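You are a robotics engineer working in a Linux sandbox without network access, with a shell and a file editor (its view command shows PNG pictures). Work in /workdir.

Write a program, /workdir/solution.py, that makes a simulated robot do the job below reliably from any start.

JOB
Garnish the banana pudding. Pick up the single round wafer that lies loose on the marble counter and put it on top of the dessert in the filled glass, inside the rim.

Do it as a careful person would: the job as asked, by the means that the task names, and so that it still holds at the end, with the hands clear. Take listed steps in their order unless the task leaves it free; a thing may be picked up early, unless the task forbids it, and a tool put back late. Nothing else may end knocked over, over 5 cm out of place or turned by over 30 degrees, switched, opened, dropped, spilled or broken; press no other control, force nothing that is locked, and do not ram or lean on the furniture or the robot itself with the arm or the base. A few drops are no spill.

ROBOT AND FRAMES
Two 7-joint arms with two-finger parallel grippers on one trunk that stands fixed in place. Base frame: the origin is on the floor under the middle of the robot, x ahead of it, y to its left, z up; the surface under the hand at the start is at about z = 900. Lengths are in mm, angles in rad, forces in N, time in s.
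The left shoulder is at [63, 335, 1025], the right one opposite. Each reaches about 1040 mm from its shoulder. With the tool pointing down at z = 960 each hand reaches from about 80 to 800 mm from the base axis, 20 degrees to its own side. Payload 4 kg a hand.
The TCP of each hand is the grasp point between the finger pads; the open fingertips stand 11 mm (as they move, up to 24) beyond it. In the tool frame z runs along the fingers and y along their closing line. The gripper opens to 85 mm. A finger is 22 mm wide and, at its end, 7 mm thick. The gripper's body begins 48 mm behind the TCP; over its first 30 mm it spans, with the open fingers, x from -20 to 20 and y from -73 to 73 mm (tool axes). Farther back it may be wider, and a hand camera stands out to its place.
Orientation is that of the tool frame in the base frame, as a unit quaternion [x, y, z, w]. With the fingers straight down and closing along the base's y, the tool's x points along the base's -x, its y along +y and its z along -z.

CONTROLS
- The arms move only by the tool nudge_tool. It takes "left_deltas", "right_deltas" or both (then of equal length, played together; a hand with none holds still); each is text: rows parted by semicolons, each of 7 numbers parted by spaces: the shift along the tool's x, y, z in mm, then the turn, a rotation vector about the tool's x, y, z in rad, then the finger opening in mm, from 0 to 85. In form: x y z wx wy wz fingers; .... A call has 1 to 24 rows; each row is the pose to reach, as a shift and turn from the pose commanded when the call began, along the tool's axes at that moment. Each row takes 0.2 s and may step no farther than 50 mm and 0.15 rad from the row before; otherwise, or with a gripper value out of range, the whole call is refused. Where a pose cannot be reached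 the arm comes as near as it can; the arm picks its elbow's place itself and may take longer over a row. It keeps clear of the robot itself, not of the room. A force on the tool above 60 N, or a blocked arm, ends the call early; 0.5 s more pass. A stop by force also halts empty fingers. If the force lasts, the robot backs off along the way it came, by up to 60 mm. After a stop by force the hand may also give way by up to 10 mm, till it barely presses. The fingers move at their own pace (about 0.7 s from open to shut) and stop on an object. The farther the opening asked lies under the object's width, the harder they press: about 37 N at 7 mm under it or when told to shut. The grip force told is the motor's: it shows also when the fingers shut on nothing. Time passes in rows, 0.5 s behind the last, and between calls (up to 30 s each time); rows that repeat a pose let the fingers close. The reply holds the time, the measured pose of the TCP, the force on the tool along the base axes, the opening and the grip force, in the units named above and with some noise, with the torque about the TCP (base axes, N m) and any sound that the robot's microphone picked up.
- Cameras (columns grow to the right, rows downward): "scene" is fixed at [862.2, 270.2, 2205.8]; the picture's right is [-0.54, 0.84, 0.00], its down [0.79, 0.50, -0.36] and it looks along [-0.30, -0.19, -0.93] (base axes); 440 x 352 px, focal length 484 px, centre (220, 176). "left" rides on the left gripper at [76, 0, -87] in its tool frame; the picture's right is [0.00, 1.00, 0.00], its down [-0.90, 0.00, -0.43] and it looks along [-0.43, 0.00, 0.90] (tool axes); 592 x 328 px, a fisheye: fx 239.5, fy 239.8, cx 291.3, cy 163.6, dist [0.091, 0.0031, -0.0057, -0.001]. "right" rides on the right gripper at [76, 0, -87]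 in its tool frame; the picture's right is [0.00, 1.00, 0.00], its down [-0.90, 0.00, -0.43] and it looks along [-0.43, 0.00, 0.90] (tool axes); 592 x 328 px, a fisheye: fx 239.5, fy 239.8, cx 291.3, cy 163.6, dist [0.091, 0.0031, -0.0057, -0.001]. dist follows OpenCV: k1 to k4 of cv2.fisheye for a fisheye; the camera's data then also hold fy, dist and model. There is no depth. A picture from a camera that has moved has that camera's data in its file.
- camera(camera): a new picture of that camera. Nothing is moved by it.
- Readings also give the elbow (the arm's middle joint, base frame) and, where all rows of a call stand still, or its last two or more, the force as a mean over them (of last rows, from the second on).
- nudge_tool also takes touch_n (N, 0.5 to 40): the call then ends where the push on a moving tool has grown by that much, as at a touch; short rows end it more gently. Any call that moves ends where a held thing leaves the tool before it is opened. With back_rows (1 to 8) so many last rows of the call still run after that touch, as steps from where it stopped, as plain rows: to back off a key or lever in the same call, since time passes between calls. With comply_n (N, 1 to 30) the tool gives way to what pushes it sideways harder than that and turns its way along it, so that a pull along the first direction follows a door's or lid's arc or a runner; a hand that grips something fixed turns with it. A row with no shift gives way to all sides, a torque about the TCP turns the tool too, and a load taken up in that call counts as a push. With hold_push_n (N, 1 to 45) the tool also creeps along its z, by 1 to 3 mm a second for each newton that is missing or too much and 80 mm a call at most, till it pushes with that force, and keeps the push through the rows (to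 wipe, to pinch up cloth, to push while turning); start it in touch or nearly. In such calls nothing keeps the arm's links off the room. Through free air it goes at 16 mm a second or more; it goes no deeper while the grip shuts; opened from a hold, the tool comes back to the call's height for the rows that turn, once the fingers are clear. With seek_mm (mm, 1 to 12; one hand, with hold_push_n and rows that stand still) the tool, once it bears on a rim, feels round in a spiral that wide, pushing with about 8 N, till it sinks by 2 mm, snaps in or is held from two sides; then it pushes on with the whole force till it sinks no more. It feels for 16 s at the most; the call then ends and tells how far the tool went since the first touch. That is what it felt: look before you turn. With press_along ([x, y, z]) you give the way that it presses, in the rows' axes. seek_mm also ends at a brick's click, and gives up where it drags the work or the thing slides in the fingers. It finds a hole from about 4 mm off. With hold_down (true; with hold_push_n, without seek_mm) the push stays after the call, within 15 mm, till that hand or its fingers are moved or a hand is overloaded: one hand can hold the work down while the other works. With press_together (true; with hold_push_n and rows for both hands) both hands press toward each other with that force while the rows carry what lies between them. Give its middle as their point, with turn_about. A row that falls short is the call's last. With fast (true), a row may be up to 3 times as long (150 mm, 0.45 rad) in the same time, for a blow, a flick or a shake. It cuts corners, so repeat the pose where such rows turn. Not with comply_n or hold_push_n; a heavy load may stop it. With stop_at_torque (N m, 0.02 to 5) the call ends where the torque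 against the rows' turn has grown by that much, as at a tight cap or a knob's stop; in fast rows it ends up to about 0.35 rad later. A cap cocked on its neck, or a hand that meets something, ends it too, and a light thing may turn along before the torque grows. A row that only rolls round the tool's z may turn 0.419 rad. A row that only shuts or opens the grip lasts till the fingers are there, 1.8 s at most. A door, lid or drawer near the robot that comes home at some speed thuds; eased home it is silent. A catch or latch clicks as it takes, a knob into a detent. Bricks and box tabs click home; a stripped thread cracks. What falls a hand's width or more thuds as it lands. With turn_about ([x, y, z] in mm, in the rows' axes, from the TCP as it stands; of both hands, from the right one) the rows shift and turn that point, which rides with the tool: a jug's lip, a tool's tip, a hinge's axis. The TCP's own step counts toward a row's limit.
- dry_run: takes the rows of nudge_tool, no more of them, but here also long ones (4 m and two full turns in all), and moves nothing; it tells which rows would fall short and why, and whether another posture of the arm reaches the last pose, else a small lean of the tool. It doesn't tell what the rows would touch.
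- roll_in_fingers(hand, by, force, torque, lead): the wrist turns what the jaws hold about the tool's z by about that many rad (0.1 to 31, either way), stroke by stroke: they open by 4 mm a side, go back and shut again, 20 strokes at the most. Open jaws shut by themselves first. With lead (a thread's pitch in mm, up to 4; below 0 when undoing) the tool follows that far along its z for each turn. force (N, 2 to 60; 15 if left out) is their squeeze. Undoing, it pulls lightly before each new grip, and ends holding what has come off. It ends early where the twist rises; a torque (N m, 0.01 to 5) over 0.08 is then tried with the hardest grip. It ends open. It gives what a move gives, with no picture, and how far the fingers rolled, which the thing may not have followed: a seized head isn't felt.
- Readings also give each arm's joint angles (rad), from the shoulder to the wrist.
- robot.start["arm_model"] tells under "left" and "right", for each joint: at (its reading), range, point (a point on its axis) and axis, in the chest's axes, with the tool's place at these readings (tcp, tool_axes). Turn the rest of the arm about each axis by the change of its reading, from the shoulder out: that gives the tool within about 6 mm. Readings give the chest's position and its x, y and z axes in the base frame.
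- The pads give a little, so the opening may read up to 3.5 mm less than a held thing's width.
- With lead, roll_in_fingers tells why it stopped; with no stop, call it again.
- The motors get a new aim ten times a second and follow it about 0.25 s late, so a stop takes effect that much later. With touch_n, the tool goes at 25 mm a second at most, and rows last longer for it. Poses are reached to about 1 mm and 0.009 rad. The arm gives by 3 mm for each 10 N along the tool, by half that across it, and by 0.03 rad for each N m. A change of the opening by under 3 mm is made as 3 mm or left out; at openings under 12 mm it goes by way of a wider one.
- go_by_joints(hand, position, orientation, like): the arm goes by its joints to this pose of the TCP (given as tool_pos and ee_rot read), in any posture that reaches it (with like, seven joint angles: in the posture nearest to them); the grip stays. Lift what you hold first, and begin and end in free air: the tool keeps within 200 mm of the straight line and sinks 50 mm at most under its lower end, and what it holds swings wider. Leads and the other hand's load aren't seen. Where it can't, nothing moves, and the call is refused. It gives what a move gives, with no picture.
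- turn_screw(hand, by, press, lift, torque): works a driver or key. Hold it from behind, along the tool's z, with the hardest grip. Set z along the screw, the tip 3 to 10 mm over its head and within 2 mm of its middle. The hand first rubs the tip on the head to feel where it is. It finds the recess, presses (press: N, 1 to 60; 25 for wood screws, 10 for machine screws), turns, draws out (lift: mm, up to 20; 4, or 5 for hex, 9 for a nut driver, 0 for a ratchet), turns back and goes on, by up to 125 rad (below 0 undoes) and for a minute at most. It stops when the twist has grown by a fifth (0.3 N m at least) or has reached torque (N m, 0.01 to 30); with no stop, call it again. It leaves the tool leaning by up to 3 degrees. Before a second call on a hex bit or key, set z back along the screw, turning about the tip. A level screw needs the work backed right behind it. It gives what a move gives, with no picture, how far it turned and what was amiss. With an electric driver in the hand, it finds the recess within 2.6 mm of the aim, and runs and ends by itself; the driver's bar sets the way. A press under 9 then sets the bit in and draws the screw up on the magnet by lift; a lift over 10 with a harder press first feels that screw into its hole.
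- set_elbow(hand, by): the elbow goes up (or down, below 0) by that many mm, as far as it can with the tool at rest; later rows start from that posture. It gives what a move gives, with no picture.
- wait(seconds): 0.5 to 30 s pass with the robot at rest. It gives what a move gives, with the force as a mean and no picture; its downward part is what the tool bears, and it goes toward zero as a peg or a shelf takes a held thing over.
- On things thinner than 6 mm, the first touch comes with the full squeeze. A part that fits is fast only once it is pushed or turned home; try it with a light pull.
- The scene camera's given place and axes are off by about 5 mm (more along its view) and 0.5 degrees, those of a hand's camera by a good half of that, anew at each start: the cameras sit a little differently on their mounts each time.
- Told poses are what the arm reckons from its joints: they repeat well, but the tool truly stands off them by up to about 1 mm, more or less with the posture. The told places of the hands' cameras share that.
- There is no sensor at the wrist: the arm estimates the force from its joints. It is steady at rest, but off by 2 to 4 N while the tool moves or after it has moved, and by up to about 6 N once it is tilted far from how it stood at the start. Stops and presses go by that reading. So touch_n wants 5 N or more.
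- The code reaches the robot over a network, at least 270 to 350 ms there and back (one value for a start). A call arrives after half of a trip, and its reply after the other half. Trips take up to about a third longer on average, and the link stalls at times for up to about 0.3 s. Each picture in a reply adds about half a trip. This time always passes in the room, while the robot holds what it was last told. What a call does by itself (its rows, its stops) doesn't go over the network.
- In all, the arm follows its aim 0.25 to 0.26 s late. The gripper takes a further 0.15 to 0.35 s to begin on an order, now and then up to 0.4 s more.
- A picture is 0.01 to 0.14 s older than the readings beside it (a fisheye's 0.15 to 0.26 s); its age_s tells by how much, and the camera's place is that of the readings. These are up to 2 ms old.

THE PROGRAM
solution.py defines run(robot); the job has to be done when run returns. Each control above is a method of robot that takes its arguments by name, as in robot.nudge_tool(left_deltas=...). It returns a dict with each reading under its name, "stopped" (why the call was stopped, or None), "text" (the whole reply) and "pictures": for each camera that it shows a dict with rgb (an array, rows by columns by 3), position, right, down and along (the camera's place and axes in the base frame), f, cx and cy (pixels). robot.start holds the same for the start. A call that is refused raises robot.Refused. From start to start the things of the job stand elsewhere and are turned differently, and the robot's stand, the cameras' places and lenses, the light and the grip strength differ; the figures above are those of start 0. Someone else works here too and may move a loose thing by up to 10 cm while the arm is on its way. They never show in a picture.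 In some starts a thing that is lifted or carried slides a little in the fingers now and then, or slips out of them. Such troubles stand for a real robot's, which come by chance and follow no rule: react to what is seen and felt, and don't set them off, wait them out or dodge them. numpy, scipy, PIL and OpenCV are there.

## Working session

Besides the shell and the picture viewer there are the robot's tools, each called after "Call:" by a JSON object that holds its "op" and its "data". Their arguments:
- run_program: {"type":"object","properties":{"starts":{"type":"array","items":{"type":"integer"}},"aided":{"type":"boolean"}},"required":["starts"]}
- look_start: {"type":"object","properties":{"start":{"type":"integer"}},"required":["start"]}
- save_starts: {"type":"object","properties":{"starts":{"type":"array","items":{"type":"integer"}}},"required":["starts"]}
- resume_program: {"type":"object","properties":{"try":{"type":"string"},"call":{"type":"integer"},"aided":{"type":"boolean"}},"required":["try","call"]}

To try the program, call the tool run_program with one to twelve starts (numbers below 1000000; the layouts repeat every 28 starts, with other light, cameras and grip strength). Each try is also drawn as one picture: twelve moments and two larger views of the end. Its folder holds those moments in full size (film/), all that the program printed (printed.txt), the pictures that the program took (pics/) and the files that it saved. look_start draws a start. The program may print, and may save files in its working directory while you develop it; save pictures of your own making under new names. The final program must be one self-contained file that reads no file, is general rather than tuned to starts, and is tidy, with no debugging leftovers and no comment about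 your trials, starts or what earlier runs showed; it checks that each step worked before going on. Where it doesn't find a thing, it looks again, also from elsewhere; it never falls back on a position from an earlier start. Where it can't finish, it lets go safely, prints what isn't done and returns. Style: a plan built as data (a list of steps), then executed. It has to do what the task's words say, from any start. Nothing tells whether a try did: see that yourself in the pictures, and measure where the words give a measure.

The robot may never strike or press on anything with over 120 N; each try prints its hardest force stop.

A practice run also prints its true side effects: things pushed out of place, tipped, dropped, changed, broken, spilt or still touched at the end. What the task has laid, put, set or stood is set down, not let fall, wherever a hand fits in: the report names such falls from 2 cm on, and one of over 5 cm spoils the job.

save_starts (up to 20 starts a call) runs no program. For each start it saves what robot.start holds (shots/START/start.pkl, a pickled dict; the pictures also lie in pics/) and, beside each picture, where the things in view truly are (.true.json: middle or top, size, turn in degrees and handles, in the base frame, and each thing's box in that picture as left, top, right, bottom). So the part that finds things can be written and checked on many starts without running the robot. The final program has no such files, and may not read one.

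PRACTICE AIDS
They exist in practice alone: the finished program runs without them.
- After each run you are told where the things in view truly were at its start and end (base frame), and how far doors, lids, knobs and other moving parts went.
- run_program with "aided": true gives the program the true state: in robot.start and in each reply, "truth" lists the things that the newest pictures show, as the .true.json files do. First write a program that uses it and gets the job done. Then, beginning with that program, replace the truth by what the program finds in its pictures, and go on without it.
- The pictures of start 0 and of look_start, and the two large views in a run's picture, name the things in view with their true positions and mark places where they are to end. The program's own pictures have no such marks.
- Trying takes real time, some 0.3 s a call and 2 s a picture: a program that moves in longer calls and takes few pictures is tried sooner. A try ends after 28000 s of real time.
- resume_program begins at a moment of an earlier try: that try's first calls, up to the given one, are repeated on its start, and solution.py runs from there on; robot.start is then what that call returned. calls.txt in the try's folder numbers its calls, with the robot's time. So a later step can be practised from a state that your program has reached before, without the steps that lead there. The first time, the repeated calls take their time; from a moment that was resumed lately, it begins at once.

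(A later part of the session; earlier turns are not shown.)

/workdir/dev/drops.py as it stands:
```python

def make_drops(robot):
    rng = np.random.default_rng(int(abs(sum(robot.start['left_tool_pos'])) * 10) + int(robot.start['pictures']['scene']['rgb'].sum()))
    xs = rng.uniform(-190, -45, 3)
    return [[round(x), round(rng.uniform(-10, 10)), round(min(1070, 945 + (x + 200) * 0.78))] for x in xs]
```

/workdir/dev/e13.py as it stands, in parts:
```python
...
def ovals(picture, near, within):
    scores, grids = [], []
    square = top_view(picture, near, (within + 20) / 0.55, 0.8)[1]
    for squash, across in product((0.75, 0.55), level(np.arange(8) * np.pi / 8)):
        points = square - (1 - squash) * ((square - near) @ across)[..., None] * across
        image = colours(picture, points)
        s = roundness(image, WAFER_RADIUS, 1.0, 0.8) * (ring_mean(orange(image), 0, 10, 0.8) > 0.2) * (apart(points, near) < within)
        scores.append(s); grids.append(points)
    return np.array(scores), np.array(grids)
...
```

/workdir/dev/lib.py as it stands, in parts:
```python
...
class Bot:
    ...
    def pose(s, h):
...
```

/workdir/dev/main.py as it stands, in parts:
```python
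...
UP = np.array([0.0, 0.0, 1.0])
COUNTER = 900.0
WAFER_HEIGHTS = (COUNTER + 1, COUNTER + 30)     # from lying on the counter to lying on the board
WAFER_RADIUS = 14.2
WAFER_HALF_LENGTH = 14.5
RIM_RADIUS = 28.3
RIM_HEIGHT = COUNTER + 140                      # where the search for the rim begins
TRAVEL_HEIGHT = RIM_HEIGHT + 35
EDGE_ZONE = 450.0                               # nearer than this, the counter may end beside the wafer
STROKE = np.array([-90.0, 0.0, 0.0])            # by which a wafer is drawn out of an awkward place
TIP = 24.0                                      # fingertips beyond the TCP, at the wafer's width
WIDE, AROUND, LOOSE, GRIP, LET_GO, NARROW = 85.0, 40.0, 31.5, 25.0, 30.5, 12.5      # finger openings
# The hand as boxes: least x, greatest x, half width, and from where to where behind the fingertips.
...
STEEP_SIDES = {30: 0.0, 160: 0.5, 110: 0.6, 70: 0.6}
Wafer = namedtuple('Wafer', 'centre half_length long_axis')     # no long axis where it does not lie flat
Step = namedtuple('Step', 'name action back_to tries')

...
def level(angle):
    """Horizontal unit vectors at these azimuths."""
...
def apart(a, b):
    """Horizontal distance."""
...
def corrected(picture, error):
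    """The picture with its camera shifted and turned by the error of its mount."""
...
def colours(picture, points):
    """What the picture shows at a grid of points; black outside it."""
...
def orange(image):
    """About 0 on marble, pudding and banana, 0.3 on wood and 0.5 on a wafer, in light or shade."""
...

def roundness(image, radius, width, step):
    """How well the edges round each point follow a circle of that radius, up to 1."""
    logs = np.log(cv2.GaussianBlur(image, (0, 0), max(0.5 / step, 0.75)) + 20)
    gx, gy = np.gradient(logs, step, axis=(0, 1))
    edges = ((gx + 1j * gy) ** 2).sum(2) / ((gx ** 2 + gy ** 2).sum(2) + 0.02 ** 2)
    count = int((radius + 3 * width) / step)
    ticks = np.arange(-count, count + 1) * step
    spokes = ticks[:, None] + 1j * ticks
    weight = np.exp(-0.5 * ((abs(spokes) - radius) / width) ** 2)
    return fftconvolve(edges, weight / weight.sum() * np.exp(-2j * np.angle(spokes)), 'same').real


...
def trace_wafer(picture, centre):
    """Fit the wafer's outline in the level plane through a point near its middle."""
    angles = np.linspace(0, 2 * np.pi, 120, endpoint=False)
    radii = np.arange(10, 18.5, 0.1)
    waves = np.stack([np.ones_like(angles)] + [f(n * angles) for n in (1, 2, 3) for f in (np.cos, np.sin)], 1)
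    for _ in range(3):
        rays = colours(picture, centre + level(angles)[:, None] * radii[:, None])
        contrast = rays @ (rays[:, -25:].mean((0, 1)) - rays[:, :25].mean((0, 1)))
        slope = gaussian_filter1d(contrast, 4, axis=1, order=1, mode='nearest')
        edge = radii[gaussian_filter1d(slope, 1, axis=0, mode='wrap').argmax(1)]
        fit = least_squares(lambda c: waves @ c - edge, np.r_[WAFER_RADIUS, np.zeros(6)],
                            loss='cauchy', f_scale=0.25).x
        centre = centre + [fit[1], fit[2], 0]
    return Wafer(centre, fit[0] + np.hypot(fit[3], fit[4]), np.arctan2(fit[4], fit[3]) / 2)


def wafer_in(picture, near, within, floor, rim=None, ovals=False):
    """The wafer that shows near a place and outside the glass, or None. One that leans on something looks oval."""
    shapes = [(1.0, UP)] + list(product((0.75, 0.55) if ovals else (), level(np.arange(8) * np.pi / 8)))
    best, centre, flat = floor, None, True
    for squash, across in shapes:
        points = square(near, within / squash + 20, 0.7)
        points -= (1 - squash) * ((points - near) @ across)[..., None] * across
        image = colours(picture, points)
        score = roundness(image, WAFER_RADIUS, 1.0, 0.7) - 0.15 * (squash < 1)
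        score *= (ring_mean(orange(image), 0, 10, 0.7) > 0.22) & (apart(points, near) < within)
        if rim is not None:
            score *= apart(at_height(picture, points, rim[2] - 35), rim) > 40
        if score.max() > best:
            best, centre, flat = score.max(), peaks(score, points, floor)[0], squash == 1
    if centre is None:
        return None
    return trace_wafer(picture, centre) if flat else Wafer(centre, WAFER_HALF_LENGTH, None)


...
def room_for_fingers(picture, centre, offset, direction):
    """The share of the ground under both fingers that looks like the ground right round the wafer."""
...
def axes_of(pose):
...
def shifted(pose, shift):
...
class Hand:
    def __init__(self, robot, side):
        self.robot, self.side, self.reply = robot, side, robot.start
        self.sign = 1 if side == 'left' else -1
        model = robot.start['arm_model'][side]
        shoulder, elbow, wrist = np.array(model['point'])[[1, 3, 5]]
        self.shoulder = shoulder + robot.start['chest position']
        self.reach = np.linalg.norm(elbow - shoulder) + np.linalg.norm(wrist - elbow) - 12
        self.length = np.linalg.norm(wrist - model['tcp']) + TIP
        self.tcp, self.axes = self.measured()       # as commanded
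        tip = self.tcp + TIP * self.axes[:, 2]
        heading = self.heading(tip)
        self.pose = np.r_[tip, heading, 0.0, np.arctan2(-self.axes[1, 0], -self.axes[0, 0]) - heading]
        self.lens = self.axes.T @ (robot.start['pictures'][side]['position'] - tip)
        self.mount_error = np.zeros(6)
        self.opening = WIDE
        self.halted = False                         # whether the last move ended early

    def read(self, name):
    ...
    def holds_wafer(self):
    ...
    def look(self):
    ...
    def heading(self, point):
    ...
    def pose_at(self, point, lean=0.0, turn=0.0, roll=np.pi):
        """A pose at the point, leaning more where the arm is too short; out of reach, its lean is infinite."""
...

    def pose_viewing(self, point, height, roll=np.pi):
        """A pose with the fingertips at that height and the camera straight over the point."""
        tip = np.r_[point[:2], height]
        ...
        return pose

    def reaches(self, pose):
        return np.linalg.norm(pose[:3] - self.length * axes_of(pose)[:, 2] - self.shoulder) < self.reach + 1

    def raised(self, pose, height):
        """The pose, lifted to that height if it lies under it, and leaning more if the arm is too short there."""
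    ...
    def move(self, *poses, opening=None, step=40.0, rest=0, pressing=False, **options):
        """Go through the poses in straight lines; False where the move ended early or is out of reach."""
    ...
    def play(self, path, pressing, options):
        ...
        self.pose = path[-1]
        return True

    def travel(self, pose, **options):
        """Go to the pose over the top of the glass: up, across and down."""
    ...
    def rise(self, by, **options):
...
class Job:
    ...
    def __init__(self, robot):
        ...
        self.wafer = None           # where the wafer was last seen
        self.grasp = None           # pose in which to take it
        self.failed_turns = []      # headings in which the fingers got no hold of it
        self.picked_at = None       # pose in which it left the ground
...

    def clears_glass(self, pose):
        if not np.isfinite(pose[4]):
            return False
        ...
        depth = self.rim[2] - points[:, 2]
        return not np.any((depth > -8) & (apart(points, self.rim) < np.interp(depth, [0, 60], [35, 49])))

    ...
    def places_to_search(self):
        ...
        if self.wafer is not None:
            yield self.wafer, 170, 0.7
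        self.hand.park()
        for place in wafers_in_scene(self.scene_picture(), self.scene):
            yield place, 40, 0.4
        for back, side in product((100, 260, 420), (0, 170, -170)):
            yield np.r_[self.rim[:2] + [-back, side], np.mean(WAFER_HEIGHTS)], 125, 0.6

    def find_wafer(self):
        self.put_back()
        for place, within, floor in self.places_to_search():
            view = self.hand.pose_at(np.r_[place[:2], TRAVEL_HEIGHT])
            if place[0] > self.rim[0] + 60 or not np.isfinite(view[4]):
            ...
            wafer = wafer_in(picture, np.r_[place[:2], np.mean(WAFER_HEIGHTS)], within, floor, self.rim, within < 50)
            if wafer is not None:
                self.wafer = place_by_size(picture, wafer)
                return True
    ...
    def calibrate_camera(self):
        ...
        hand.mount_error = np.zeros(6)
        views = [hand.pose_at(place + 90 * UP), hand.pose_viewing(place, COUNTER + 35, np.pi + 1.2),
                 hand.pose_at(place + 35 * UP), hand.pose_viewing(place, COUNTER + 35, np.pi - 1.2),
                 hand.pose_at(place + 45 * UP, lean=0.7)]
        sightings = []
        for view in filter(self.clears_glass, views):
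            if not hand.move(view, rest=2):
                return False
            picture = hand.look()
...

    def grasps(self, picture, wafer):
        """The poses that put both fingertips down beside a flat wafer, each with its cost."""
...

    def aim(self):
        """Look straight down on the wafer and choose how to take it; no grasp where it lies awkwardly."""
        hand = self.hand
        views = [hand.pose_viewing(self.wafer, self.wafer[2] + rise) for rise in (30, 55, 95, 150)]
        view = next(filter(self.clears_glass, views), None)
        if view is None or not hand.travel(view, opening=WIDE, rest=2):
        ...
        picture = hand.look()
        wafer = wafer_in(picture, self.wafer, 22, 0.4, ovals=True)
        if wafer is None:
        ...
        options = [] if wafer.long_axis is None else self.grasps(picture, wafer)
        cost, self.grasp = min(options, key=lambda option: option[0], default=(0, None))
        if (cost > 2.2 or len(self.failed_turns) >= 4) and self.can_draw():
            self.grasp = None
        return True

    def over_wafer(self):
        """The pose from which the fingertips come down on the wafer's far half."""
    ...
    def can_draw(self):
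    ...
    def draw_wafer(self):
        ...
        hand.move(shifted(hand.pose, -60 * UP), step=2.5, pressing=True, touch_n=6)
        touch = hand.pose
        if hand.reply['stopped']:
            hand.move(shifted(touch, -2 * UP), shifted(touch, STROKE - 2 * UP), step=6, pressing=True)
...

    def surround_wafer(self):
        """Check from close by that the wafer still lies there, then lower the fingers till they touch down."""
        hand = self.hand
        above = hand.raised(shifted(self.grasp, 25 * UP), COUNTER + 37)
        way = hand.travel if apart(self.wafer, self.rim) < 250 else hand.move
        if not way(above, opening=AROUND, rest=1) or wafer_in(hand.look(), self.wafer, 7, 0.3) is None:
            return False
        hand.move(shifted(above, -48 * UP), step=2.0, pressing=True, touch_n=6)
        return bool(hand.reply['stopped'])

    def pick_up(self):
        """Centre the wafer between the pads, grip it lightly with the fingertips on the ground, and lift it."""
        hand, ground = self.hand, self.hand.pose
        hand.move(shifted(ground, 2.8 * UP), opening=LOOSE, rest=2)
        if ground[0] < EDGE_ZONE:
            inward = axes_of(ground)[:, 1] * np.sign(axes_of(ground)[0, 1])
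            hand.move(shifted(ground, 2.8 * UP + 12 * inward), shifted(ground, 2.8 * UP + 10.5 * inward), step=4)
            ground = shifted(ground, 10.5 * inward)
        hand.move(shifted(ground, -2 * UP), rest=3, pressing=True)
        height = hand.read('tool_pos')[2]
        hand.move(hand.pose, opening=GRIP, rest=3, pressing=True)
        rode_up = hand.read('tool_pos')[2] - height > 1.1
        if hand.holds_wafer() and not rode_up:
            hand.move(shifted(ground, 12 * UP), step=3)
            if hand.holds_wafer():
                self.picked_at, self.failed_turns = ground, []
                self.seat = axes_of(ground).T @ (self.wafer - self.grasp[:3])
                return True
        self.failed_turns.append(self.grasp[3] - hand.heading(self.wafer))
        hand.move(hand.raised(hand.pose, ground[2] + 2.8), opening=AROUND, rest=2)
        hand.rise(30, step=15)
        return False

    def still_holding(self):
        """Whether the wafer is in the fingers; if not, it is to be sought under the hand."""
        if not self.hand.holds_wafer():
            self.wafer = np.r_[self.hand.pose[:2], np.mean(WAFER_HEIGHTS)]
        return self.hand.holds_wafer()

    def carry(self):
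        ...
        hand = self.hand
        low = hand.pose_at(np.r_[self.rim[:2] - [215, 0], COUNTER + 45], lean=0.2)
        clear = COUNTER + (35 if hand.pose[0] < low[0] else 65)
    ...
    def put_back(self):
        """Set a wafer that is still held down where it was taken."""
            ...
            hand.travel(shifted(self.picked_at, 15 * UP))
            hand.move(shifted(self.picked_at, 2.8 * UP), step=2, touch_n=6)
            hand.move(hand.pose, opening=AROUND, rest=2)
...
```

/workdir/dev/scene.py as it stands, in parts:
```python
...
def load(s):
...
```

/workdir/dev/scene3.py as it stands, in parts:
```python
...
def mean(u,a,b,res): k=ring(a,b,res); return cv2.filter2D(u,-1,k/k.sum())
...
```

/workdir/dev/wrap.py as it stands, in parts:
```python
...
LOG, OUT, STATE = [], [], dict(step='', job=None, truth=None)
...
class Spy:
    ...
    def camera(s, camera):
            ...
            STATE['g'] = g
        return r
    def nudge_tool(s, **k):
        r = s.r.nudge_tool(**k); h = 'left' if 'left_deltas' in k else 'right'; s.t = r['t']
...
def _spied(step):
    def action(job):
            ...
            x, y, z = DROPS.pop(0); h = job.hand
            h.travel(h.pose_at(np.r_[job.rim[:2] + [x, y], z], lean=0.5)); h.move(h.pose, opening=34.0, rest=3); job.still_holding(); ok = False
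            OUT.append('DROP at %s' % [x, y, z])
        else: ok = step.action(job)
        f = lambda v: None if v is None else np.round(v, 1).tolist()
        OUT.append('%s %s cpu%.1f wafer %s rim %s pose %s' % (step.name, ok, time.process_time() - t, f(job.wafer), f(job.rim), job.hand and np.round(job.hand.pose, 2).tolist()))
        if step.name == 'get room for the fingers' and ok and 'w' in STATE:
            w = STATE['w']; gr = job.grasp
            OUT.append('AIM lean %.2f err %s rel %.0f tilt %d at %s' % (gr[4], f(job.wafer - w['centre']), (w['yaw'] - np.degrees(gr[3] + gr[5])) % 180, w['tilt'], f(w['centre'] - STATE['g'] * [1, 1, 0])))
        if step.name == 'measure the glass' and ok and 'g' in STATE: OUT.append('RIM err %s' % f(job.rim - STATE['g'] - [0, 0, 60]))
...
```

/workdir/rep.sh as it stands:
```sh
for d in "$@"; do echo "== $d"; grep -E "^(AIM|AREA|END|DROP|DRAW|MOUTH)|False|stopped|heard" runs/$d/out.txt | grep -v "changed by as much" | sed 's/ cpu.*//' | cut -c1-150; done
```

```bash
cd /workdir && python - <<'EOF'
s = open('dev/main.py').read()
def rep(a, b, n=1):
    global s
    assert s.count(a) == n, (a, s.count(a))
    s = s.replace(a, b)
def between(a, b, new):
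    global s
    i, j = s.index(a), s.index(b)
    assert i < j
    s = s[:i] + new + s[j:]
rep('''def roundness(image, radius, width, step):
    """How well the edges round each point follow a circle of that radius, up to 1."""
    logs = np.log(cv2.GaussianBlur(image, (0, 0), max(0.5 / step, 0.75)) + 20)
''', '''def roundness(image, radius, width, step, blur=0.5, redness=0.0):
    """How well the edges round each point follow a circle of that radius, up to 1."""
    logs = np.log(cv2.GaussianBlur(image, (0, 0), max(blur / step, 0.75)) + 20)
    logs = np.dstack([logs, redness * (logs[..., 0] - logs[..., 1])])
''')
rep("roundness(image, WAFER_RADIUS, 1.0, 0.7) - 0.15", "roundness(image, WAFER_RADIUS, 1.0, 0.7, blur=1.0, redness=4.0) - 0.15")
rep("yield self.wafer, 170, 0.7", "yield self.wafer, 170, 0.68")
rep("yield place, 40, 0.4", "yield place, 40, 0.5")
rep("125, 0.6\n", "125, 0.65\n")
rep("wafer_in(picture, self.wafer, 22, 0.4, ovals=True)", "wafer_in(picture, self.wafer, 22, 0.5, ovals=True)")
rep("self.wafer, 7, 0.3)", "self.wafer, 7, 0.35)")
between('''            view = self.hand.pose_at(np.r_[place[:2], TRAVEL_HEIGHT])''', '''            if wafer is not None:
                self.wafer = place_by_size''', '''            # Along the fingers the camera sees farthest round; from straight above, best into tight places.
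            tight = within < 50
            view = (hand.pose_viewing if tight else hand.pose_over)(place, TRAVEL_HEIGHT)
            if place[0] > self.rim[0] + 60 or not np.isfinite(view[4]):
                continue
            if not hand.travel(view, opening=WIDE, rest=1) and hand.reply['stopped']:
                return False
            picture = hand.look()
            wafer = wafer_in(picture, np.r_[place[:2], np.mean(WAFER_HEIGHTS)], within, floor, self.rim, tight)
''')
rep('''    def find_wafer(self):
        self.put_back()
''', '''    def find_wafer(self):
        hand = self.hand
        self.put_back()
''')
rep('''    def pose_viewing(self, point, height, roll=np.pi):
''', '''    def pose_over(self, point, height, **options):
        return self.pose_at(np.r_[point[:2], height], **options)

    def pose_viewing(self, point, height, roll=np.pi):
''')
rep("hand.pose_at(np.r_[self.rim[:2] - [215, 0], COUNTER + 45], lean=0.2)", "hand.pose_over(self.rim - [215, 0, 0], COUNTER + 45, lean=0.2)")
rep('''        self.reach = np.linalg.norm(elbow - shoulder) + np.linalg.norm(wrist - elbow) - 12
''', '''        upper, fore = np.linalg.norm(elbow - shoulder), np.linalg.norm(wrist - elbow)
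        self.reach = upper + fore - 12              # of the wrist from the shoulder, and its least distance
        self.fold = abs(upper + fore * np.exp(1j * model['range'][3][1])) + 12
''')
rep('''        return np.linalg.norm(pose[:3] - self.length * axes_of(pose)[:, 2] - self.shoulder) < self.reach + 1
''', '''        wrist = pose[:3] - self.length * axes_of(pose)[:, 2]
        return self.fold < np.linalg.norm(wrist - self.shoulder) < self.reach + 1
''')
rep('''                 hand.pose_at(place + 45 * UP, lean=0.7)]
        sightings = []
        for view in filter(self.clears_glass, views):
            if not hand.move(view, rest=2):
''', '''                 next(filter(hand.reaches, leaning), leaning[-1])]
        sightings = []
        for view in filter(self.clears_glass, views):
            if not hand.move(view, rest=2) and hand.reply['stopped']:
''')
rep('''        views = [hand.pose_at(place + 90 * UP),''', '''        leaning = [hand.pose_at(place + 45 * UP, lean) for lean in (0.7, 0.55, 0.4, 0.25)]
        views = [hand.pose_at(place + 90 * UP),''')
rep('''    def clears_glass(self, pose):
''', '''    def clears_glass(self, pose, margin=4.5):
''')
rep('''np.interp(depth, [0, 60], [35, 49])))''', '''np.interp(depth, *GLASS_OUTLINE) + margin))''')
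rep('''RIM_HEIGHT = COUNTER + 140 ''', '''GLASS_OUTLINE = ([0, 60, 85, 105], [30.5, 44.5, 44.5, 38])      # depths under the rim, and radii
RIM_HEIGHT = COUNTER + 140 ''')
rep(" and self.can_draw():\n            self.grasp = None", " and any(self.ways_onto_wafer()):\n            self.grasp = None")
between('    def over_wafer(self', '''        touch = hand.pose
''', '''    def ways_onto_wafer(self):
        """Moves that lay the fingertips on the wafer: straight down, or aslant under the belly of the glass."""
        hand = self.hand
        if (self.wafer + STROKE)[0] < EDGE_ZONE:
            return
        for lean, slant, past in ((0.8, 0, 13), (0.8, 1, 13), (1.0, 1, 11), (1.0, 1, 8), (1.0, 1, 5), (1.0, 1, 2)):
            spot = self.wafer + [past, 0, 0]
            touch = hand.pose_over(spot, WAFER_HEIGHTS[1] + 6, lean=lean, turn=-hand.heading(spot))
            way = np.array([slant, 0, -1])
            if all(self.clears_glass(shifted(touch, -back * way), margin=2) for back in (0, 10, 20, 30)):
                yield shifted(touch, -28 * way), shifted(touch, (8 if slant else 32) * way)

    def draw_wafer(self):
        """Lay the fingertips on the wafer and slide it toward the robot."""
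        hand = self.hand
        above, below = next(self.ways_onto_wafer(), (None, None))
        if above is None or not hand.travel(above, opening=NARROW, rest=1):
            return False
        hand.move(below, step=2.6, pressing=True, touch_n=6)
''')
open('dev/main.py', 'w').write(s)

w = open('dev/wrap.py').read()
w = w.replace("        return r\ndef _spied", "        if 'out of reach' in r['text'] or 'fell short' in r['text']: print('SHORT', STATE['step'], r[h + '_joint angles'], [l for l in r['text'].split('\\n') if 'out of reach' in l]); OUT.append('SHORT')\n        return r\ndef _spied")
w = w.replace("""job.still_holding(); ok = False
""", """job.still_holding(); ok = False
            if z < 940:
                h.rise(25); h.travel(h.pose_viewing(h.pose, 1000), opening=WIDE, rest=1); h.look(); c = np.array(STATE['w']['centre'])
                at = lambda x: h.pose_at(np.r_[x, c[1], 930.5], lean=0.9, turn=-h.heading(np.r_[x, c[1]]))
                if c[2] > 920 and c[0] > job.rim[0] - 135 and abs(c[1] - job.rim[1]) < 35:
                    h.travel(at(c[0] - 35), opening=NARROW); h.move(at(job.rim[0] - np.sqrt(54 ** 2 - (c[1] - job.rim[1]) ** 2) - 7), step=5); h.move(shifted(h.pose, [-30, 0, 5])); job.still_holding()
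""")
open('dev/wrap.py', 'w').write(w)
open('dev/drops.py', 'w').write('''
def make_drops(robot):
    rng = np.random.default_rng(int(robot.start['pictures']['scene']['rgb'].sum()))
    return [[-95, round(rng.uniform(-15, 20)), 935] for _ in range(2)]
''')
EOF
cat dev/main.py dev/wrap.py dev/drops.py > solution.py && python -c "import ast;ast.parse(open('solution.py').read())"
sed -i 's/s = roundness(image, WAFER_RADIUS, 1.0, 0.8) \*/s = roundness(image, WAFER_RADIUS, 1.0, 0.8, 1.0, 4.0) */' dev/e13.py && python dev/e13.py | cut -c1-170
```

```text
019_start15 0.85 0 [  0.  -3. -18.] other 0.37 0.49
019_start15 0.79 15 [ -1.   2. -18.] other 0.39 0.34
019_start15 0.35 13 [-19.  11. -18.] other 0.35 0.33
  false [(0.37, [-33.0, -41.0]), (0.38, [-39.0, -43.0]), (0.38, [-39.0, -43.0]), (0.47, [-60.0, 149.0]), (0.48, [-60.0, 149.0])]
020_start11 0.83 8 [ 3. -1.  2.] other 0.27 0.35
020_start11 0.8 8 [ 3. -1.  2.] other 0.3 0.34
020_start11 0.79 8 [ 3. -2.  2.] other 0.26 0.33
  false [(0.38, [-149.0, 147.0]), (0.4, [-129.0, 158.0]), (0.45, [-63.0, 150.0]), (0.45, [-63.0, 150.0]), (0.45, [-63.0, 150.0])]
020_start21 0.67 7 [-2.  3. -8.] other 0.31 0.33
020_start21 0.79 0 [-4.  2. -8.] other 0.29 0.33
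020_start21 0.58 5 [-1.  5. -8.] other 0.32 0.31
  false [(0.31, [-113.0, -63.0]), (0.32, [-160.0, -13.0]), (0.35, [-127.0, 144.0]), (0.35, [-127.0, 144.0]), (0.43, [-65.0, 154.0])]
```

Call:
{"op": "run_program", "data": {"starts": [26,19,17,1], "aided": true}}

```text
start 26: the program ran to its end; ended at 162 s after 76 calls; force stops 0; side effects: none; picture: runs/023_start26/film.png
truly, at the start (base frame, mm): vanilla wafer middle [371.0, 192.0, 904.0], turned -37.0 degrees; glass of banana pudding middle [815.0, 23.0, 980.0], turned -92.0 degrees
truly, at the end (base frame, mm): vanilla wafer middle [764.0, 42.0, 924.0], turned 13.0 degrees; glass of banana pudding middle [815.0, 23.0, 980.0], turned -92.0 degrees; measuring jug middle [425.0, 690.0, 972.0], turned -80.0 degrees; kitchen scale tare button middle [548.0, 599.0, 919.0], slid to -0.0 (shut 0.0, open 2.0)
truly, parts that move: kitchen scale tare button slides from 0 (shut) to 2 (open) mm: -0 at the start, -0 to -0 on the way, -0 at the end; top utensil unit drawer slides from 0 (shut) to 475 (open) mm: 0 at the start, 0 to 0 on the way, 0 at the end; left dish cupboard door turns from 0 (shut) to 108 (open) degrees: 0 at the start, 0 to 0 on the way, 0 at the end
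Could not carry it to the glass; going back to: find the wafer.
Could not get room for the fingers; going back to: find the wafer.
Could not get room for the fingers; going back to: find the wafer.
Could not get room for the fingers; going back to: find the wafer.
Not done: could not get room for the fingers, so the pudding is not known to be garnished.

start 19: the program ran to its end; ended at 607 s after 274 calls; force stops 0; side effects: none; picture: runs/023_start19/film.png
truly, at the start (base frame, mm): vanilla wafer middle [402.0, -78.0, 904.0], turned -125.0 degrees; glass of banana pudding middle [765.0, 23.0, 980.0], turned -92.0 degrees; banana slice middle [685.0, -148.0, 937.0], turned 74.0 degrees
truly, at the end (base frame, mm): vanilla wafer middle [717.0, 24.0, 924.0], turned 50.0 degrees; glass of banana pudding middle [766.0, 23.0, 980.0], turned -92.0 degrees; measuring jug middle [375.0, 690.0, 972.0], turned -80.0 degrees; stand mixer beater middle [670.0, -560.0, 1031.0], turned to 0.0 degrees (shut 0.0, open 180.0)
truly, parts that move: kitchen scale tare button slides from 0 (shut) to 2 (open) mm: -0 at the start, -0 to -0 on the way, -0 at the end; stand mixer beater turns from 0 (shut) to 180 (open) degrees: 0 at the start, 0 to 0 on the way, 0 at the end
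Could not carry it to the glass; going back to: find the wafer.
Could not pick the wafer up; going back to: aim at the wafer.
Could not pick the wafer up; going back to: aim at the wafer.
Could not pick the wafer up; going back to: aim at the wafer.
Could not pick the wafer up; going back to: aim at the wafer.
Could not pick the wafer up; going back to: aim at the wafer.
Could not carry it to the glass; going back to: find the wafer.
Could not get room for the fingers; going back to: find the wafer.
Could not get room for the fingers; going back to: find the wafer.
Could not get room for the fingers; going back to: find the wafer.
Could not find the wafer; going back to: find the wafer.
Not done: could not find the wafer, so the pudding is not known to be garnished.

start 17: the program ran to its end; ended at 316 s after 149 calls; force stops 0; side effects: none; picture: runs/023_start17/film.png
truly, at the start (base frame, mm): vanilla wafer middle [511.0, 137.0, 904.0], turned -13.0 degrees; glass of banana pudding middle [815.0, -77.0, 980.0], turned -92.0 degrees
truly, at the end (base frame, mm): vanilla wafer middle [771.0, -88.0, 924.0], turned -166.0 degrees; glass of banana pudding middle [815.0, -77.0, 980.0], turned -92.0 degrees; measuring jug middle [425.0, 590.0, 972.0], turned -80.0 degrees; kitchen scale tare button middle [548.0, 499.0, 919.0], slid to -0.0 (shut 0.0, open 2.0)
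truly, parts that move: kitchen scale tare button slides from 0 (shut) to 2 (open) mm: -0 at the start, -0 to -0 on the way, -0 at the end; top utensil unit drawer slides from 0 (shut) to 475 (open) mm: 0 at the start, 0 to 0 on the way, 0 at the end; second utensil unit drawer slides from 0 (shut) to 475 (open) mm: 0 at the start, 0 to 0 on the way, 0 at the end
Could not carry it to the glass; going back to: find the wafer.
Could not carry it to the glass; going back to: find the wafer.
Could not pick the wafer up; going back to: aim at the wafer.
Could not aim at the wafer; going back to: find the wafer.
Could not find the wafer; going back to: find the wafer.
Not done: could not find the wafer, so the pudding is not known to be garnished.

start 1: the program ran to its end; ended at 288 s after 140 calls; force stops 0; side effects: none; picture: runs/023_start1/film.png
truly, at the start (base frame, mm): vanilla wafer middle [426.0, -108.0, 904.0], turned -12.0 degrees; glass of banana pudding middle [865.0, -77.0, 980.0], turned -92.0 degrees
truly, at the end (base frame, mm): vanilla wafer middle [818.0, -69.0, 924.0], turned -32.0 degrees; glass of banana pudding middle [865.0, -77.0, 980.0], turned -92.0 degrees; measuring jug middle [475.0, 590.0, 972.0], turned -80.0 degrees; kitchen scale tare button middle [598.0, 499.0, 919.0], slid to -0.0 (shut 0.0, open 2.0)
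truly, parts that move: kitchen scale tare button slides from 0 (shut) to 2 (open) mm: -0 at the start, -0 to -0 on the way, -0 at the end; left dish cupboard door turns from 0 (shut) to 108 (open) degrees: 0 at the start, 0 to 0 on the way, 0 at the end
Could not carry it to the glass; going back to: find the wafer.
Could not carry it to the glass; going back to: find the wafer.
Could not get room for the fingers; going back to: find the wafer.
Could not get room for the fingers; going back to: find the wafer.
Could not find the wafer; going back to: find the wafer.
Not done: could not find the wafer, so the pudding is not known to be garnished.
```

```bash
cd /workdir && bash rep.sh 023_start{26,19,17,1} | grep -v "^carry\|^get room" | cut -c1-115; grep -B5 "^DRAW" runs/023_start19/out.txt | cut -c1-100 | sed -n '1,6p;43,48p'
```

```text
== 023_start26
AIM lean 0.00 err [1.2, 0.4, -1.2] rel 39 tilt 0 at [-444.0, 169.0, 904.0]
DROP at [-95, 19, 935]
DRAW False from [-51.0, 19.0, 924.0] tilt 0 err [2.0, 0.0, -2.0] stroke [0.0, 0.0, 0.0] z 940.5
DRAW False from [-51.0, 19.0, 924.0] tilt 0 err [2.0, 0.0, 0.0] stroke [0.0, 0.0, 0.0] z 940.5
DRAW False from [-51.0, 19.0, 924.0] tilt 0 err [2.0, 1.0, -2.0] stroke [0.0, 0.0, 0.0] z 936.7
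DRAW False from [-51.0, 19.0, 924.0] tilt 0 err [2.0, 1.0, -1.0] stroke [0.0, 0.0, 0.0] z 940.5
== 023_start19
AIM lean 0.00 err [-1.2, -0.6, -1.3] rel 39 tilt 0 at [-363.0, -101.0, 904.0]
DROP at [-95, -3, 935]
DRAW True from [-57.0, -4.0, 924.0] tilt 0 err [-0.0, -0.0, 6.0] stroke [-90.0, -0.0, -2.0] z 934.0
AIM lean 0.70 err [-1.4, -0.4, -7.4] rel 173 tilt 0 at [-69.0, -4.0, 924.0]
  go t143.2 [687.6, 19.3, 945.4] w25.2 g0.4 Fz4 q4 1.38 q7 -1.13 stopped in row 4 (left hand): the held thing left 
pick the wafer up False
DRAW True from [-69.0, -2.0, 924.0] tilt 0 err [-1.0, -0.0, -12.0] stroke [-90.0, 0.0, -2.0] z 932.4
AIM lean 0.00 err [-0.1, -0.2, -6.0] rel 81 tilt 16 at [-141.0, -20.0, 923.0]
pick the wafer up False
AIM lean 0.00 err [-0.3, -0.4, -8.2] rel 101 tilt 16 at [-141.0, -21.0, 923.0]
pick the wafer up False
AIM lean 0.00 err [-0.4, -0.4, -7.4] rel 99 tilt 17 at [-141.0, -24.0, 923.0]
pick the wafer up False
DRAW True from [-142.0, -25.0, 923.0] tilt 16 err [0.0, -1.0, -8.0] stroke [-90.0, -0.0, -2.0] z 932.5
AIM lean 0.00 err [0.1, -1.1, -6.4] rel 97 tilt 16 at [-142.0, -25.0, 923.0]
pick the wafer up False
DRAW True from [-141.0, -28.0, 924.0] tilt 17 err [0.0, -1.0, -9.0] stroke [-90.0, 0.0, -2.0] z 931.7
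DRAW True from [-173.0, -28.0, 913.0] tilt 79 err [1.0, -1.0, 2.0] stroke [-90.0, 0.0, -2.0] z 926.5
AIM lean 0.00 err [-0.1, -0.4, 1.8] rel 72 tilt 180 at [-198.0, -26.0, 904.0]
DROP at [-95, -4, 935]
DRAW True from [-53.0, 2.0, 924.0] tilt 180 err [-3.0, -1.0, 6.0] stroke [-90.0, 0.0, -2.0] z 934.5
DRAW True from [-49.0, 0.0, 924.0] tilt 180 err [-4.0, -1.0, -8.0] stroke [-90.0, -0.0, -2.0] z 934.7
DRAW True from [-49.0, 1.0, 924.0] tilt 180 err [-3.0, -1.0, -7.0] stroke [-90.0, 0.0, -2.0] z 934.9
DRAW False from [-49.0, 0.0, 924.0] tilt 180 err [-4.0, -0.0, -7.0] stroke [0.0, 0.0, 0.0] z 942.1
DRAW True from [-49.0, 0.0, 924.0] tilt 180 err [-5.0, -3.0, 6.0] stroke [-90.0, -0.0, -2.0] z 934.6
DRAW False from [-49.0, 1.0, 924.0] tilt 180 err [-4.0, -1.0, -1.0] stroke [0.0, 0.0, 0.0] z 948.4
DRAW False from [-49.0, 1.0, 924.0] tilt 180 err [-4.0, -2.0, -4.0] stroke [0.0, 0.0, 0.0] z 940.5
find the wafer False
find the wafer False
== 023_start17
AIM lean 0.00 err [-0.6, 0.3, -1.6] rel 40 tilt 0 at [-304.0, 214.0, 904.0]
DROP at [-95, -14, 935]
DRAW True from [-56.0, -15.0, 924.0] tilt 0 err [-2.0, 4.0, -14.0] stroke [-90.0, 0.0, -2.0] z 934.5
AIM lean 0.70 err [-0.6, 3.5, -14.6] rel 49 tilt 0 at [-75.0, -13.0, 924.0]
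DROP at [-95, 7, 935]
DRAW True from [-57.0, 1.0, 924.0] tilt 0 err [-0.0, 0.0, -3.0] stroke [-90.0, -0.0, -2.0] z 934.3
AIM lean 0.70 err [-2.0, 3.3, -12.9] rel 99 tilt 0 at [-71.0, 0.0, 924.0]
pick the wafer up False
aim at the wafer False
find the wafer False
find the wafer False
== 023_start1
AIM lean 0.00 err [-0.6, -0.1, -1.6] rel 38 tilt 0 at [-439.0, -31.0, 904.0]
  go t71.2 [617.7, -89.1, 1098.1] w24.3 g0.0 Fz-1 q4 0.96 q7 -0.79 stopped in row 16 (right hand): the held thing l
DROP at [-95, -6, 935]
AIM lean 0.00 err [-1.0, -0.6, 4.0] rel 97 tilt 180 at [-236.0, 82.0, 904.0]
DROP at [-95, 12, 935]
DRAW False from [-51.0, 8.0, 924.0] tilt 180 err [-1.0, -1.0, 6.0] stroke [0.0, 0.0, 0.0] z 930.0
DRAW True from [-51.0, 8.0, 924.0] tilt 180 err [-3.0, -1.0, 6.0] stroke [-90.0, 0.0, -2.0] z 934.9
DRAW True from [-49.0, 8.0, 924.0] tilt 180 err [-4.0, 0.0, 6.0] stroke [-90.0, 0.0, -2.0] z 934.6
find the wafer False
find the wafer False
aim at the wafer True cpu0.1 wafer [707.6, 18.5, 930.0] rim [764.0, 22.5, 1040.0] pose [636.57, 53.1
  go t109.0 [664.9, 18.5, 976.4] w12.0 g0.0 Fz0 q4 1.76 q7 -1.92  
  go t113.6 [695.8, 18.3, 949.0] w12.4 g0.2 Fz4 q4 1.70 q7 -1.94 stopped in row 19 (left hand): the 
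  go t117.8 [604.6, 18.6, 945.3] w12.0 g0.1 Fz1 q4 1.95 q7 -1.93  
  go t119.0 [604.8, 19.1, 975.4] w12.0 g0.0 Fz2 q4 1.92 q7 -1.88  
DRAW True from [-57.0, -4.0, 924.0] tilt 0 err [-0.0, -0.0, 6.0] stroke [-90.0, -0.0, -2.0] z 934.0
  pic 48 left g [765.  23. 980.] w ([716.0, 23.0, 924.0], 47.0, 180)
  go t414.7 [665.8, 21.6, 976.9] w12.8 g0.1 Fz3 q4 1.77 q7 -1.00  
  go t419.2 [694.3, 21.7, 949.6] w12.8 g0.1 Fz3 q4 1.72 q7 -1.00 stopped in row 18 (left hand): the 
  go t423.5 [603.8, 21.7, 947.0] w12.8 g0.1 Fz2 q4 1.96 q7 -1.02  
  go t424.7 [604.0, 21.4, 977.2] w12.8 g0.1 Fz0 q4 1.93 q7 -0.99  
DRAW True from [-49.0, 0.0, 924.0] tilt 180 err [-4.0, -1.0, -8.0] stroke [-90.0, -0.0, -2.0] z 934.
```

```bash
cd /workdir && cat > dev/e16.py <<'EOF'
import pickle, sys, glob
sys.path.insert(0, 'dev')
import main
from main import *
orig = main.trace_wafer
def trace2(picture, centre):
    angles = np.linspace(0, 2 * np.pi, 120, endpoint=False)
    radii = np.arange(10, 18.5, 0.1)
    waves = np.stack([np.ones_like(angles)] + [f(n * angles) for n in (1, 2, 3) for f in (np.cos, np.sin)], 1)
    for _ in range(3):
        rays = colours(picture, centre + level(angles)[:, None] * radii[:, None])
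        contrast = np.log(rays + 15) @ [-1, 1, 0]
        slope = gaussian_filter1d(contrast, 4, axis=1, order=1, mode='nearest')
        edge = radii[gaussian_filter1d(slope, 1, axis=0, mode='wrap').argmax(1)]
        fit = least_squares(lambda c: waves @ c - edge, np.r_[WAFER_RADIUS, np.zeros(6)], loss='cauchy', f_scale=0.25).x
        centre = centre + [fit[1], fit[2], 0]
    return Wafer(centre, fit[0] + np.hypot(fit[3], fit[4]), np.arctan2(fit[4], fit[3]) / 2)
R = []
for f in sorted(glob.glob('runs/0[12][0-9]_*/log.pkl')):
    if f[5:8] not in ('019', '020', '022', '023'): continue
    seen = set(); bias = None
    for e in pickle.load(open(f, 'rb')):
        if e['cam'] == 'scene' or not e['w'] or e['step'][:4] not in ('aim ', 'get ') or e['w']['tilt'] in range(30, 150): continue
        w = np.array(e['w']['centre']); pic = corrected(e['pic'], e['err'])
        key = tuple(w // 6)
        if key in seen or apart(pic['position'], w) > 25 or pic['position'][2] > 1120 or apart(w, e['g']) < 54: continue
        seen.add(key); row = [w[2] > 912, e['w']['tilt']]
        for t in (orig, trace2):
            main.trace_wafer = t
            wf = wafer_in(pic, np.r_[w[:2], w[2] - 2], 10, 0.4)
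            if wf is None: break
            eye = pic['position'][2]; z = eye + (wf.centre[2] - eye) * WAFER_HALF_LENGTH / wf.half_length
            if bias is None: bias = wf.centre - w
            row += [apart(wf.centre - bias, w), z - w[2], (np.degrees(wf.long_axis) - e['w']['yaw'] - 20 + 90) % 180 - 90]
        else: R.append(row)
R = np.array(R, float); np.set_printoptions(precision=1, suppress=True, linewidth=150)
for name, m in (('marble up', (R[:, 0] == 0) & (R[:, 1] < 5)), ('marble down', (R[:, 0] == 0) & (R[:, 1] > 175)), ('wood up', (R[:, 0] == 1) & (R[:, 1] < 5)), ('wood down', (R[:, 0] == 1) & (R[:, 1] > 175))):
    print(name, m.sum(), 'mean', R[m, 2:].mean(0), 'sd', R[m, 2:].std(0), 'max', abs(R[m, 2:]).max(0))
EOF
python dev/e16.py
```

```text
marble up 19 mean [ 0.1 -1.4  1.7  0.1 -3.3  1.2] sd [0.2 1.  1.6 0.1 1.4 4.4] max [ 0.6  3.1  5.9  0.6  5.8 11.2]
marble down 19 mean [  0.5   2.7 -44.1   0.5   0.6 -43. ] sd [ 0.2  1.2 10.6  0.2  1.2  9.1] max [ 1.2  5.3 66.4  1.2  2.9 58.4]
wood up 18 mean [ 0.5 -6.5 14.   0.6  1.4  9.1] sd [ 0.3  3.2 29.6  0.3  2.1 16.8] max [ 1.1 10.6 80.2  1.5  6.2 41.1]
wood down 4 mean [  0.6   2.7 -35.5   0.6   3.  -40.8] sd [ 0.2  0.9 16.9  0.2  1.3 15.6] max [ 0.7  3.6 53.5  0.9  4.8 51.1]
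```

```bash
cd /workdir && python - <<'EOF'
s = open('dev/main.py').read()
def rep(a, b, n=1):
    global s
    assert s.count(a) == n, (a, s.count(a))
    s = s.replace(a, b)
def between(a, b, new):
    global s
    i, j = s.index(a), s.index(b)
    assert i < j
    s = s[:i] + new + s[j:]
rep('''        contrast = rays @ (rays[:, -25:].mean((0, 1)) - rays[:, :25].mean((0, 1)))
''', '''        inside, ground = rays[:, :25].mean((0, 1)), rays[:, -25:].mean((0, 1))
        # Against wood only the redness tells the wafer from its shadow.
        contrast = np.log(rays + 15) @ [-1, 1, 0] if orange(ground) > 0.2 else rays @ (ground - inside)
''')
between('GLASS_OUTLINE =', 'RIM_HEIGHT =', '''GLASS_OUTLINE = ([0, 60, 80, 100, 112], [30.5, 44.5, 44.5, 39, 31])     # depths under the rim, and radii
''')
rep('''COUNTER = 900.0
WAFER_HEIGHTS = (COUNTER + 1, COUNTER + 30)     # from lying on the counter to lying on the board
''', '''COUNTER = 900.0
BOARD = COUNTER + 20                            # the glass stands on a cutting board
WAFER_HEIGHTS = (COUNTER + 1, BOARD + 10)
''')
rep("WAFER_HEIGHTS[1] + 6, lean=lean", "BOARD + 16, lean=lean")
rep("RIM_HEIGHT = COUNTER + 140 ", "RIM_HEIGHT = BOARD + 120   ")
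rep('''Step = namedtuple(''', '''Grasp = namedtuple('Grasp', 'cost pose lead_in')                # the fingers come down short by the lead-in
Step = namedtuple(''')
between('    def grasps(self', '    def aim(', '''    def lead_in(self, pose):
        """How far the fingers have to slide in under the belly of the glass; None where they cannot get there."""
        low = np.r_[pose[:2], BOARD + 11 * np.sin(pose[4]), pose[3:]]
        for lead_in in np.outer((0, 30), level(pose[3])):
            way = [low, shifted(low, 4 * UP)] + [shifted(low, rise * UP - lead_in) for rise in range(10, 70, 10)]
            if all(self.clears_glass(waypoint, margin=2) for waypoint in way):
                return lead_in
        return None

    def grasps(self, picture, wafer):
        """The ways to put both fingertips down beside a flat wafer."""
        hand, heading = self.hand, self.hand.heading(self.wafer)
        for degrees, lean in product(range(0, 180, 10), (0.0, 0.25, 0.4, 0.55, 0.7, 0.9)):
            closing = wafer.long_axis + np.radians(degrees)
            turn = (closing - heading) % np.pi - np.pi / 2
            # A leaning pad reaches the ground only at its near corner, so that corner goes beside the wafer.
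            offset = (11 * np.cos(lean) + 0.8) * level(heading + turn) if lean else np.zeros(3)
            pose = np.r_[self.wafer + offset, heading + turn, lean, hand.sign * np.pi]
            lead_in = self.lead_in(pose)
            if lead_in is not None and hand.reaches(shifted(pose, 30 * UP + 20 * level(heading))):
                cost = STEEP_SIDES.get(degrees, 1.2) + 0.6 * (lean > 0) + 0.2 * lean + 0.1 * lead_in.any()
                cost += 12 * (1 - room_for_fingers(picture, wafer.centre, offset - lead_in / 2, closing))
                cost += 1.3 * sum(abs(np.sin(turn - failed)) < 0.25 for failed in self.failed_turns)
                yield Grasp(cost, pose, lead_in)

''')
between('''        cost, self.grasp = min(options''', '''        return True

    def ways_onto''', '''        self.grasp = min(options, key=lambda grasp: grasp.cost, default=None)
        if self.grasp and (self.grasp.cost > 2.4 or len(self.failed_turns) >= 3) and any(self.ways_onto_wafer()):
            self.grasp = None
''')
rep('''        views = [hand.pose_viewing(self.wafer, self.wafer[2] + rise) for rise in (30, 55, 95, 150)]
''', '''        away = (self.wafer - self.rim) * max(80 / apart(self.wafer, self.rim) - 1, 0)      # to see under the belly
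        views = [hand.pose_viewing(self.wafer + away, self.wafer[2] + rise) for rise in (30, 55, 95, 150)]
''')
between('    def surround_wafer(', '    def still_holding(', '''    def surround_wafer(self):
        """Check from close by that the wafer still lies there, then lower the fingers till they touch down."""
        hand = self.hand
        above = hand.raised(shifted(self.grasp.pose, 25 * UP - self.grasp.lead_in), COUNTER + 37)
        way = hand.travel if apart(self.wafer, self.rim) < 250 else hand.move
        if not way(above, opening=AROUND, rest=1) or wafer_in(hand.look(), self.wafer, 7, 0.35) is None:
            return False
        hand.move(shifted(above, -48 * UP), step=2.0, pressing=True, touch_n=6)
        if not hand.reply['stopped']:
            return False
        ground = hand.pose
        self.ground = shifted(ground, self.grasp.lead_in)
        return hand.move(shifted(ground, HOVER), shifted(self.ground, HOVER), step=5)

    def pick_up(self):
        """Centre the wafer between the pads, grip it lightly with the fingertips on the ground, and lift it."""
        hand, ground, lead_in = self.hand, self.ground, self.grasp.lead_in
        hand.move(hand.pose, opening=LOOSE, rest=2)
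        if ground[0] < EDGE_ZONE:
            inward = axes_of(ground)[:, 1] * np.sign(axes_of(ground)[0, 1])
            hand.move(shifted(ground, HOVER + 12 * inward), shifted(ground, HOVER + 10.5 * inward), step=4)
            ground = shifted(ground, 10.5 * inward)
        hand.move(shifted(ground, -2 * UP), rest=3, pressing=True)
        height = hand.read('tool_pos')[2]
        hand.move(hand.pose, opening=GRIP, rest=3, pressing=True)
        rode_up = hand.read('tool_pos')[2] - height > 1.1
        if rode_up or not hand.holds_wafer():
            hand.move(hand.raised(hand.pose, ground[2] + HOVER[2]), opening=AROUND, rest=2)
        hand.move(shifted(ground, 4 * UP), shifted(ground, 12 * UP - lead_in), step=3)
        if hand.holds_wafer():
            self.picked_at, self.failed_turns = shifted(ground, -lead_in), []
            self.seat = axes_of(ground).T @ (self.wafer - self.grasp.pose[:3])
            return True
        self.failed_turns.append(ground[3] - hand.heading(self.wafer))
        hand.rise(20, opening=AROUND, step=10)
        return False

''')
rep('''        self.grasp = None           # pose in which to take it
''', '''        self.grasp = None           # how to take it
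        self.ground = None          # pose with the fingertips on the ground beside it
''')
rep('''WIDE, AROUND,''', '''HOVER = 2.8 * UP                                # fingertips just clear of the ground
WIDE, AROUND,''')
rep("shifted(self.picked_at, 2.8 * UP)", "shifted(self.picked_at, HOVER)")
rep("((0.8, 0, 13), (0.8, 1, 13), (1.0, 1, 11), (1.0, 1, 8), (1.0, 1, 5), (1.0, 1, 2))", "((0.8, 0, 13), (0.8, 1, 13), (1.0, 1, 11), (1.0, 1, 8), (1.0, 1, 5))")
open('dev/main.py', 'w').write(s)
w = open('dev/wrap.py').read()
w = w.replace("gr = job.grasp\n", "gr = job.grasp.pose\n").replace("'AIM lean %.2f err", "'AIM cost %.1f lead %d lean %.2f err").replace("% (gr[4], f(", "% (job.grasp.cost, job.grasp.lead_in.any(), gr[4], f(")
w = w.replace("np.sqrt(54 ** 2", "np.sqrt(56 ** 2")
open('dev/wrap.py', 'w').write(w)
EOF
cat dev/main.py dev/wrap.py dev/drops.py > solution.py && python -c "import ast;ast.parse(open('solution.py').read())"
```

```text
(no output)
```

Call:
{"op": "run_program", "data": {"starts": [26,19,17,1], "aided": true}}

```text
start 26: the program ran to its end; ended at 189 s after 86 calls; force stops 0; side effects: none; picture: runs/024_start26/film.png
truly, at the start (base frame, mm): vanilla wafer middle [371.0, 192.0, 904.0], turned -37.0 degrees; glass of banana pudding middle [815.0, 23.0, 980.0], turned -92.0 degrees
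truly, at the end (base frame, mm): vanilla wafer middle [806.0, 23.0, 1018.0], turned 8.0 degrees; glass of banana pudding middle [815.0, 23.0, 980.0], turned -92.0 degrees; measuring jug middle [425.0, 690.0, 972.0], turned -80.0 degrees; kitchen scale tare button middle [548.0, 599.0, 919.0], slid to -0.0 (shut 0.0, open 2.0)
truly, parts that move: kitchen scale tare button slides from 0 (shut) to 2 (open) mm: -0 at the start, -0 to -0 on the way, -0 at the end; top utensil unit drawer slides from 0 (shut) to 475 (open) mm: 0 at the start, 0 to 0 on the way, 0 at the end; left dish cupboard door turns from 0 (shut) to 108 (open) degrees: 0 at the start, 0 to 0 on the way, 0 at the end
Could not carry it to the glass; going back to: find the wafer.
Could not carry it to the glass; going back to: find the wafer.
Done: the wafer lies on the dessert, inside the rim.

start 19: the program ran to its end; ended at 297 s after 134 calls; force stops 0; side effects: none; picture: runs/024_start19/film.png
truly, at the start (base frame, mm): vanilla wafer middle [402.0, -78.0, 904.0], turned -125.0 degrees; glass of banana pudding middle [765.0, 23.0, 980.0], turned -92.0 degrees; banana slice middle [685.0, -148.0, 937.0], turned 74.0 degrees
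truly, at the end (base frame, mm): vanilla wafer middle [761.0, 24.0, 1017.0], turned 169.0 degrees; glass of banana pudding middle [767.0, 23.0, 980.0], turned -91.0 degrees; measuring jug middle [375.0, 690.0, 972.0], turned -80.0 degrees; stand mixer beater middle [670.0, -560.0, 1031.0], turned to 0.0 degrees (shut 0.0, open 180.0)
truly, parts that move: kitchen scale tare button slides from 0 (shut) to 2 (open) mm: -0 at the start, -0 to -0 on the way, -0 at the end; stand mixer beater turns from 0 (shut) to 180 (open) degrees: 0 at the start, 0 to 0 on the way, 0 at the end
Could not carry it to the glass; going back to: find the wafer.
Could not pick the wafer up; going back to: aim at the wafer.
GLASS MOVED get room for the fingers [2. 0. 0.]
Could not pick the wafer up; going back to: aim at the wafer.
Could not carry it to the glass; going back to: find the wafer.
Done: the wafer lies on the dessert, inside the rim.

start 17: the program ran to its end; ended at 188 s after 86 calls; force stops 0; side effects: none; picture: runs/024_start17/film.png
truly, at the start (base frame, mm): vanilla wafer middle [511.0, 137.0, 904.0], turned -13.0 degrees; glass of banana pudding middle [815.0, -77.0, 980.0], turned -92.0 degrees
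truly, at the end (base frame, mm): vanilla wafer middle [800.0, -61.0, 1022.0], turned -151.0 degrees; glass of banana pudding middle [815.0, -77.0, 980.0], turned -92.0 degrees; measuring jug middle [425.0, 590.0, 972.0], turned -80.0 degrees; kitchen scale tare button middle [548.0, 499.0, 919.0], slid to -0.0 (shut 0.0, open 2.0)
truly, parts that move: kitchen scale tare button slides from 0 (shut) to 2 (open) mm: -0 at the start, -0 to -0 on the way, -0 at the end; top utensil unit drawer slides from 0 (shut) to 475 (open) mm: 0 at the start, 0 to 0 on the way, 0 at the end; second utensil unit drawer slides from 0 (shut) to 475 (open) mm: 0 at the start, 0 to 0 on the way, 0 at the end
Could not carry it to the glass; going back to: find the wafer.
Could not carry it to the glass; going back to: find the wafer.
Done: the wafer lies on the dessert, inside the rim.

start 1: the program ran to its end; ended at 235 s after 111 calls; force stops 0; side effects: none; picture: runs/024_start1/film.png
truly, at the start (base frame, mm): vanilla wafer middle [426.0, -108.0, 904.0], turned -12.0 degrees; glass of banana pudding middle [865.0, -77.0, 980.0], turned -92.0 degrees
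truly, at the end (base frame, mm): vanilla wafer middle [713.0, -105.0, 924.0], turned 23.0 degrees; glass of banana pudding middle [865.0, -77.0, 980.0], turned -92.0 degrees; measuring jug middle [475.0, 590.0, 972.0], turned -80.0 degrees; kitchen scale tare button middle [598.0, 499.0, 919.0], slid to -0.0 (shut 0.0, open 2.0)
truly, parts that move: kitchen scale tare button slides from 0 (shut) to 2 (open) mm: -0 at the start, -0 to -0 on the way, -0 at the end; left dish cupboard door turns from 0 (shut) to 108 (open) degrees: 0 at the start, 0 to 0 on the way, 0 at the end
Could not pick the wafer up; going back to: aim at the wafer.
Could not pick the wafer up; going back to: aim at the wafer.
Could not carry it to the glass; going back to: find the wafer.
Could not carry it to the glass; going back to: find the wafer.
Done: the wafer lies on the dessert, inside the rim.
```

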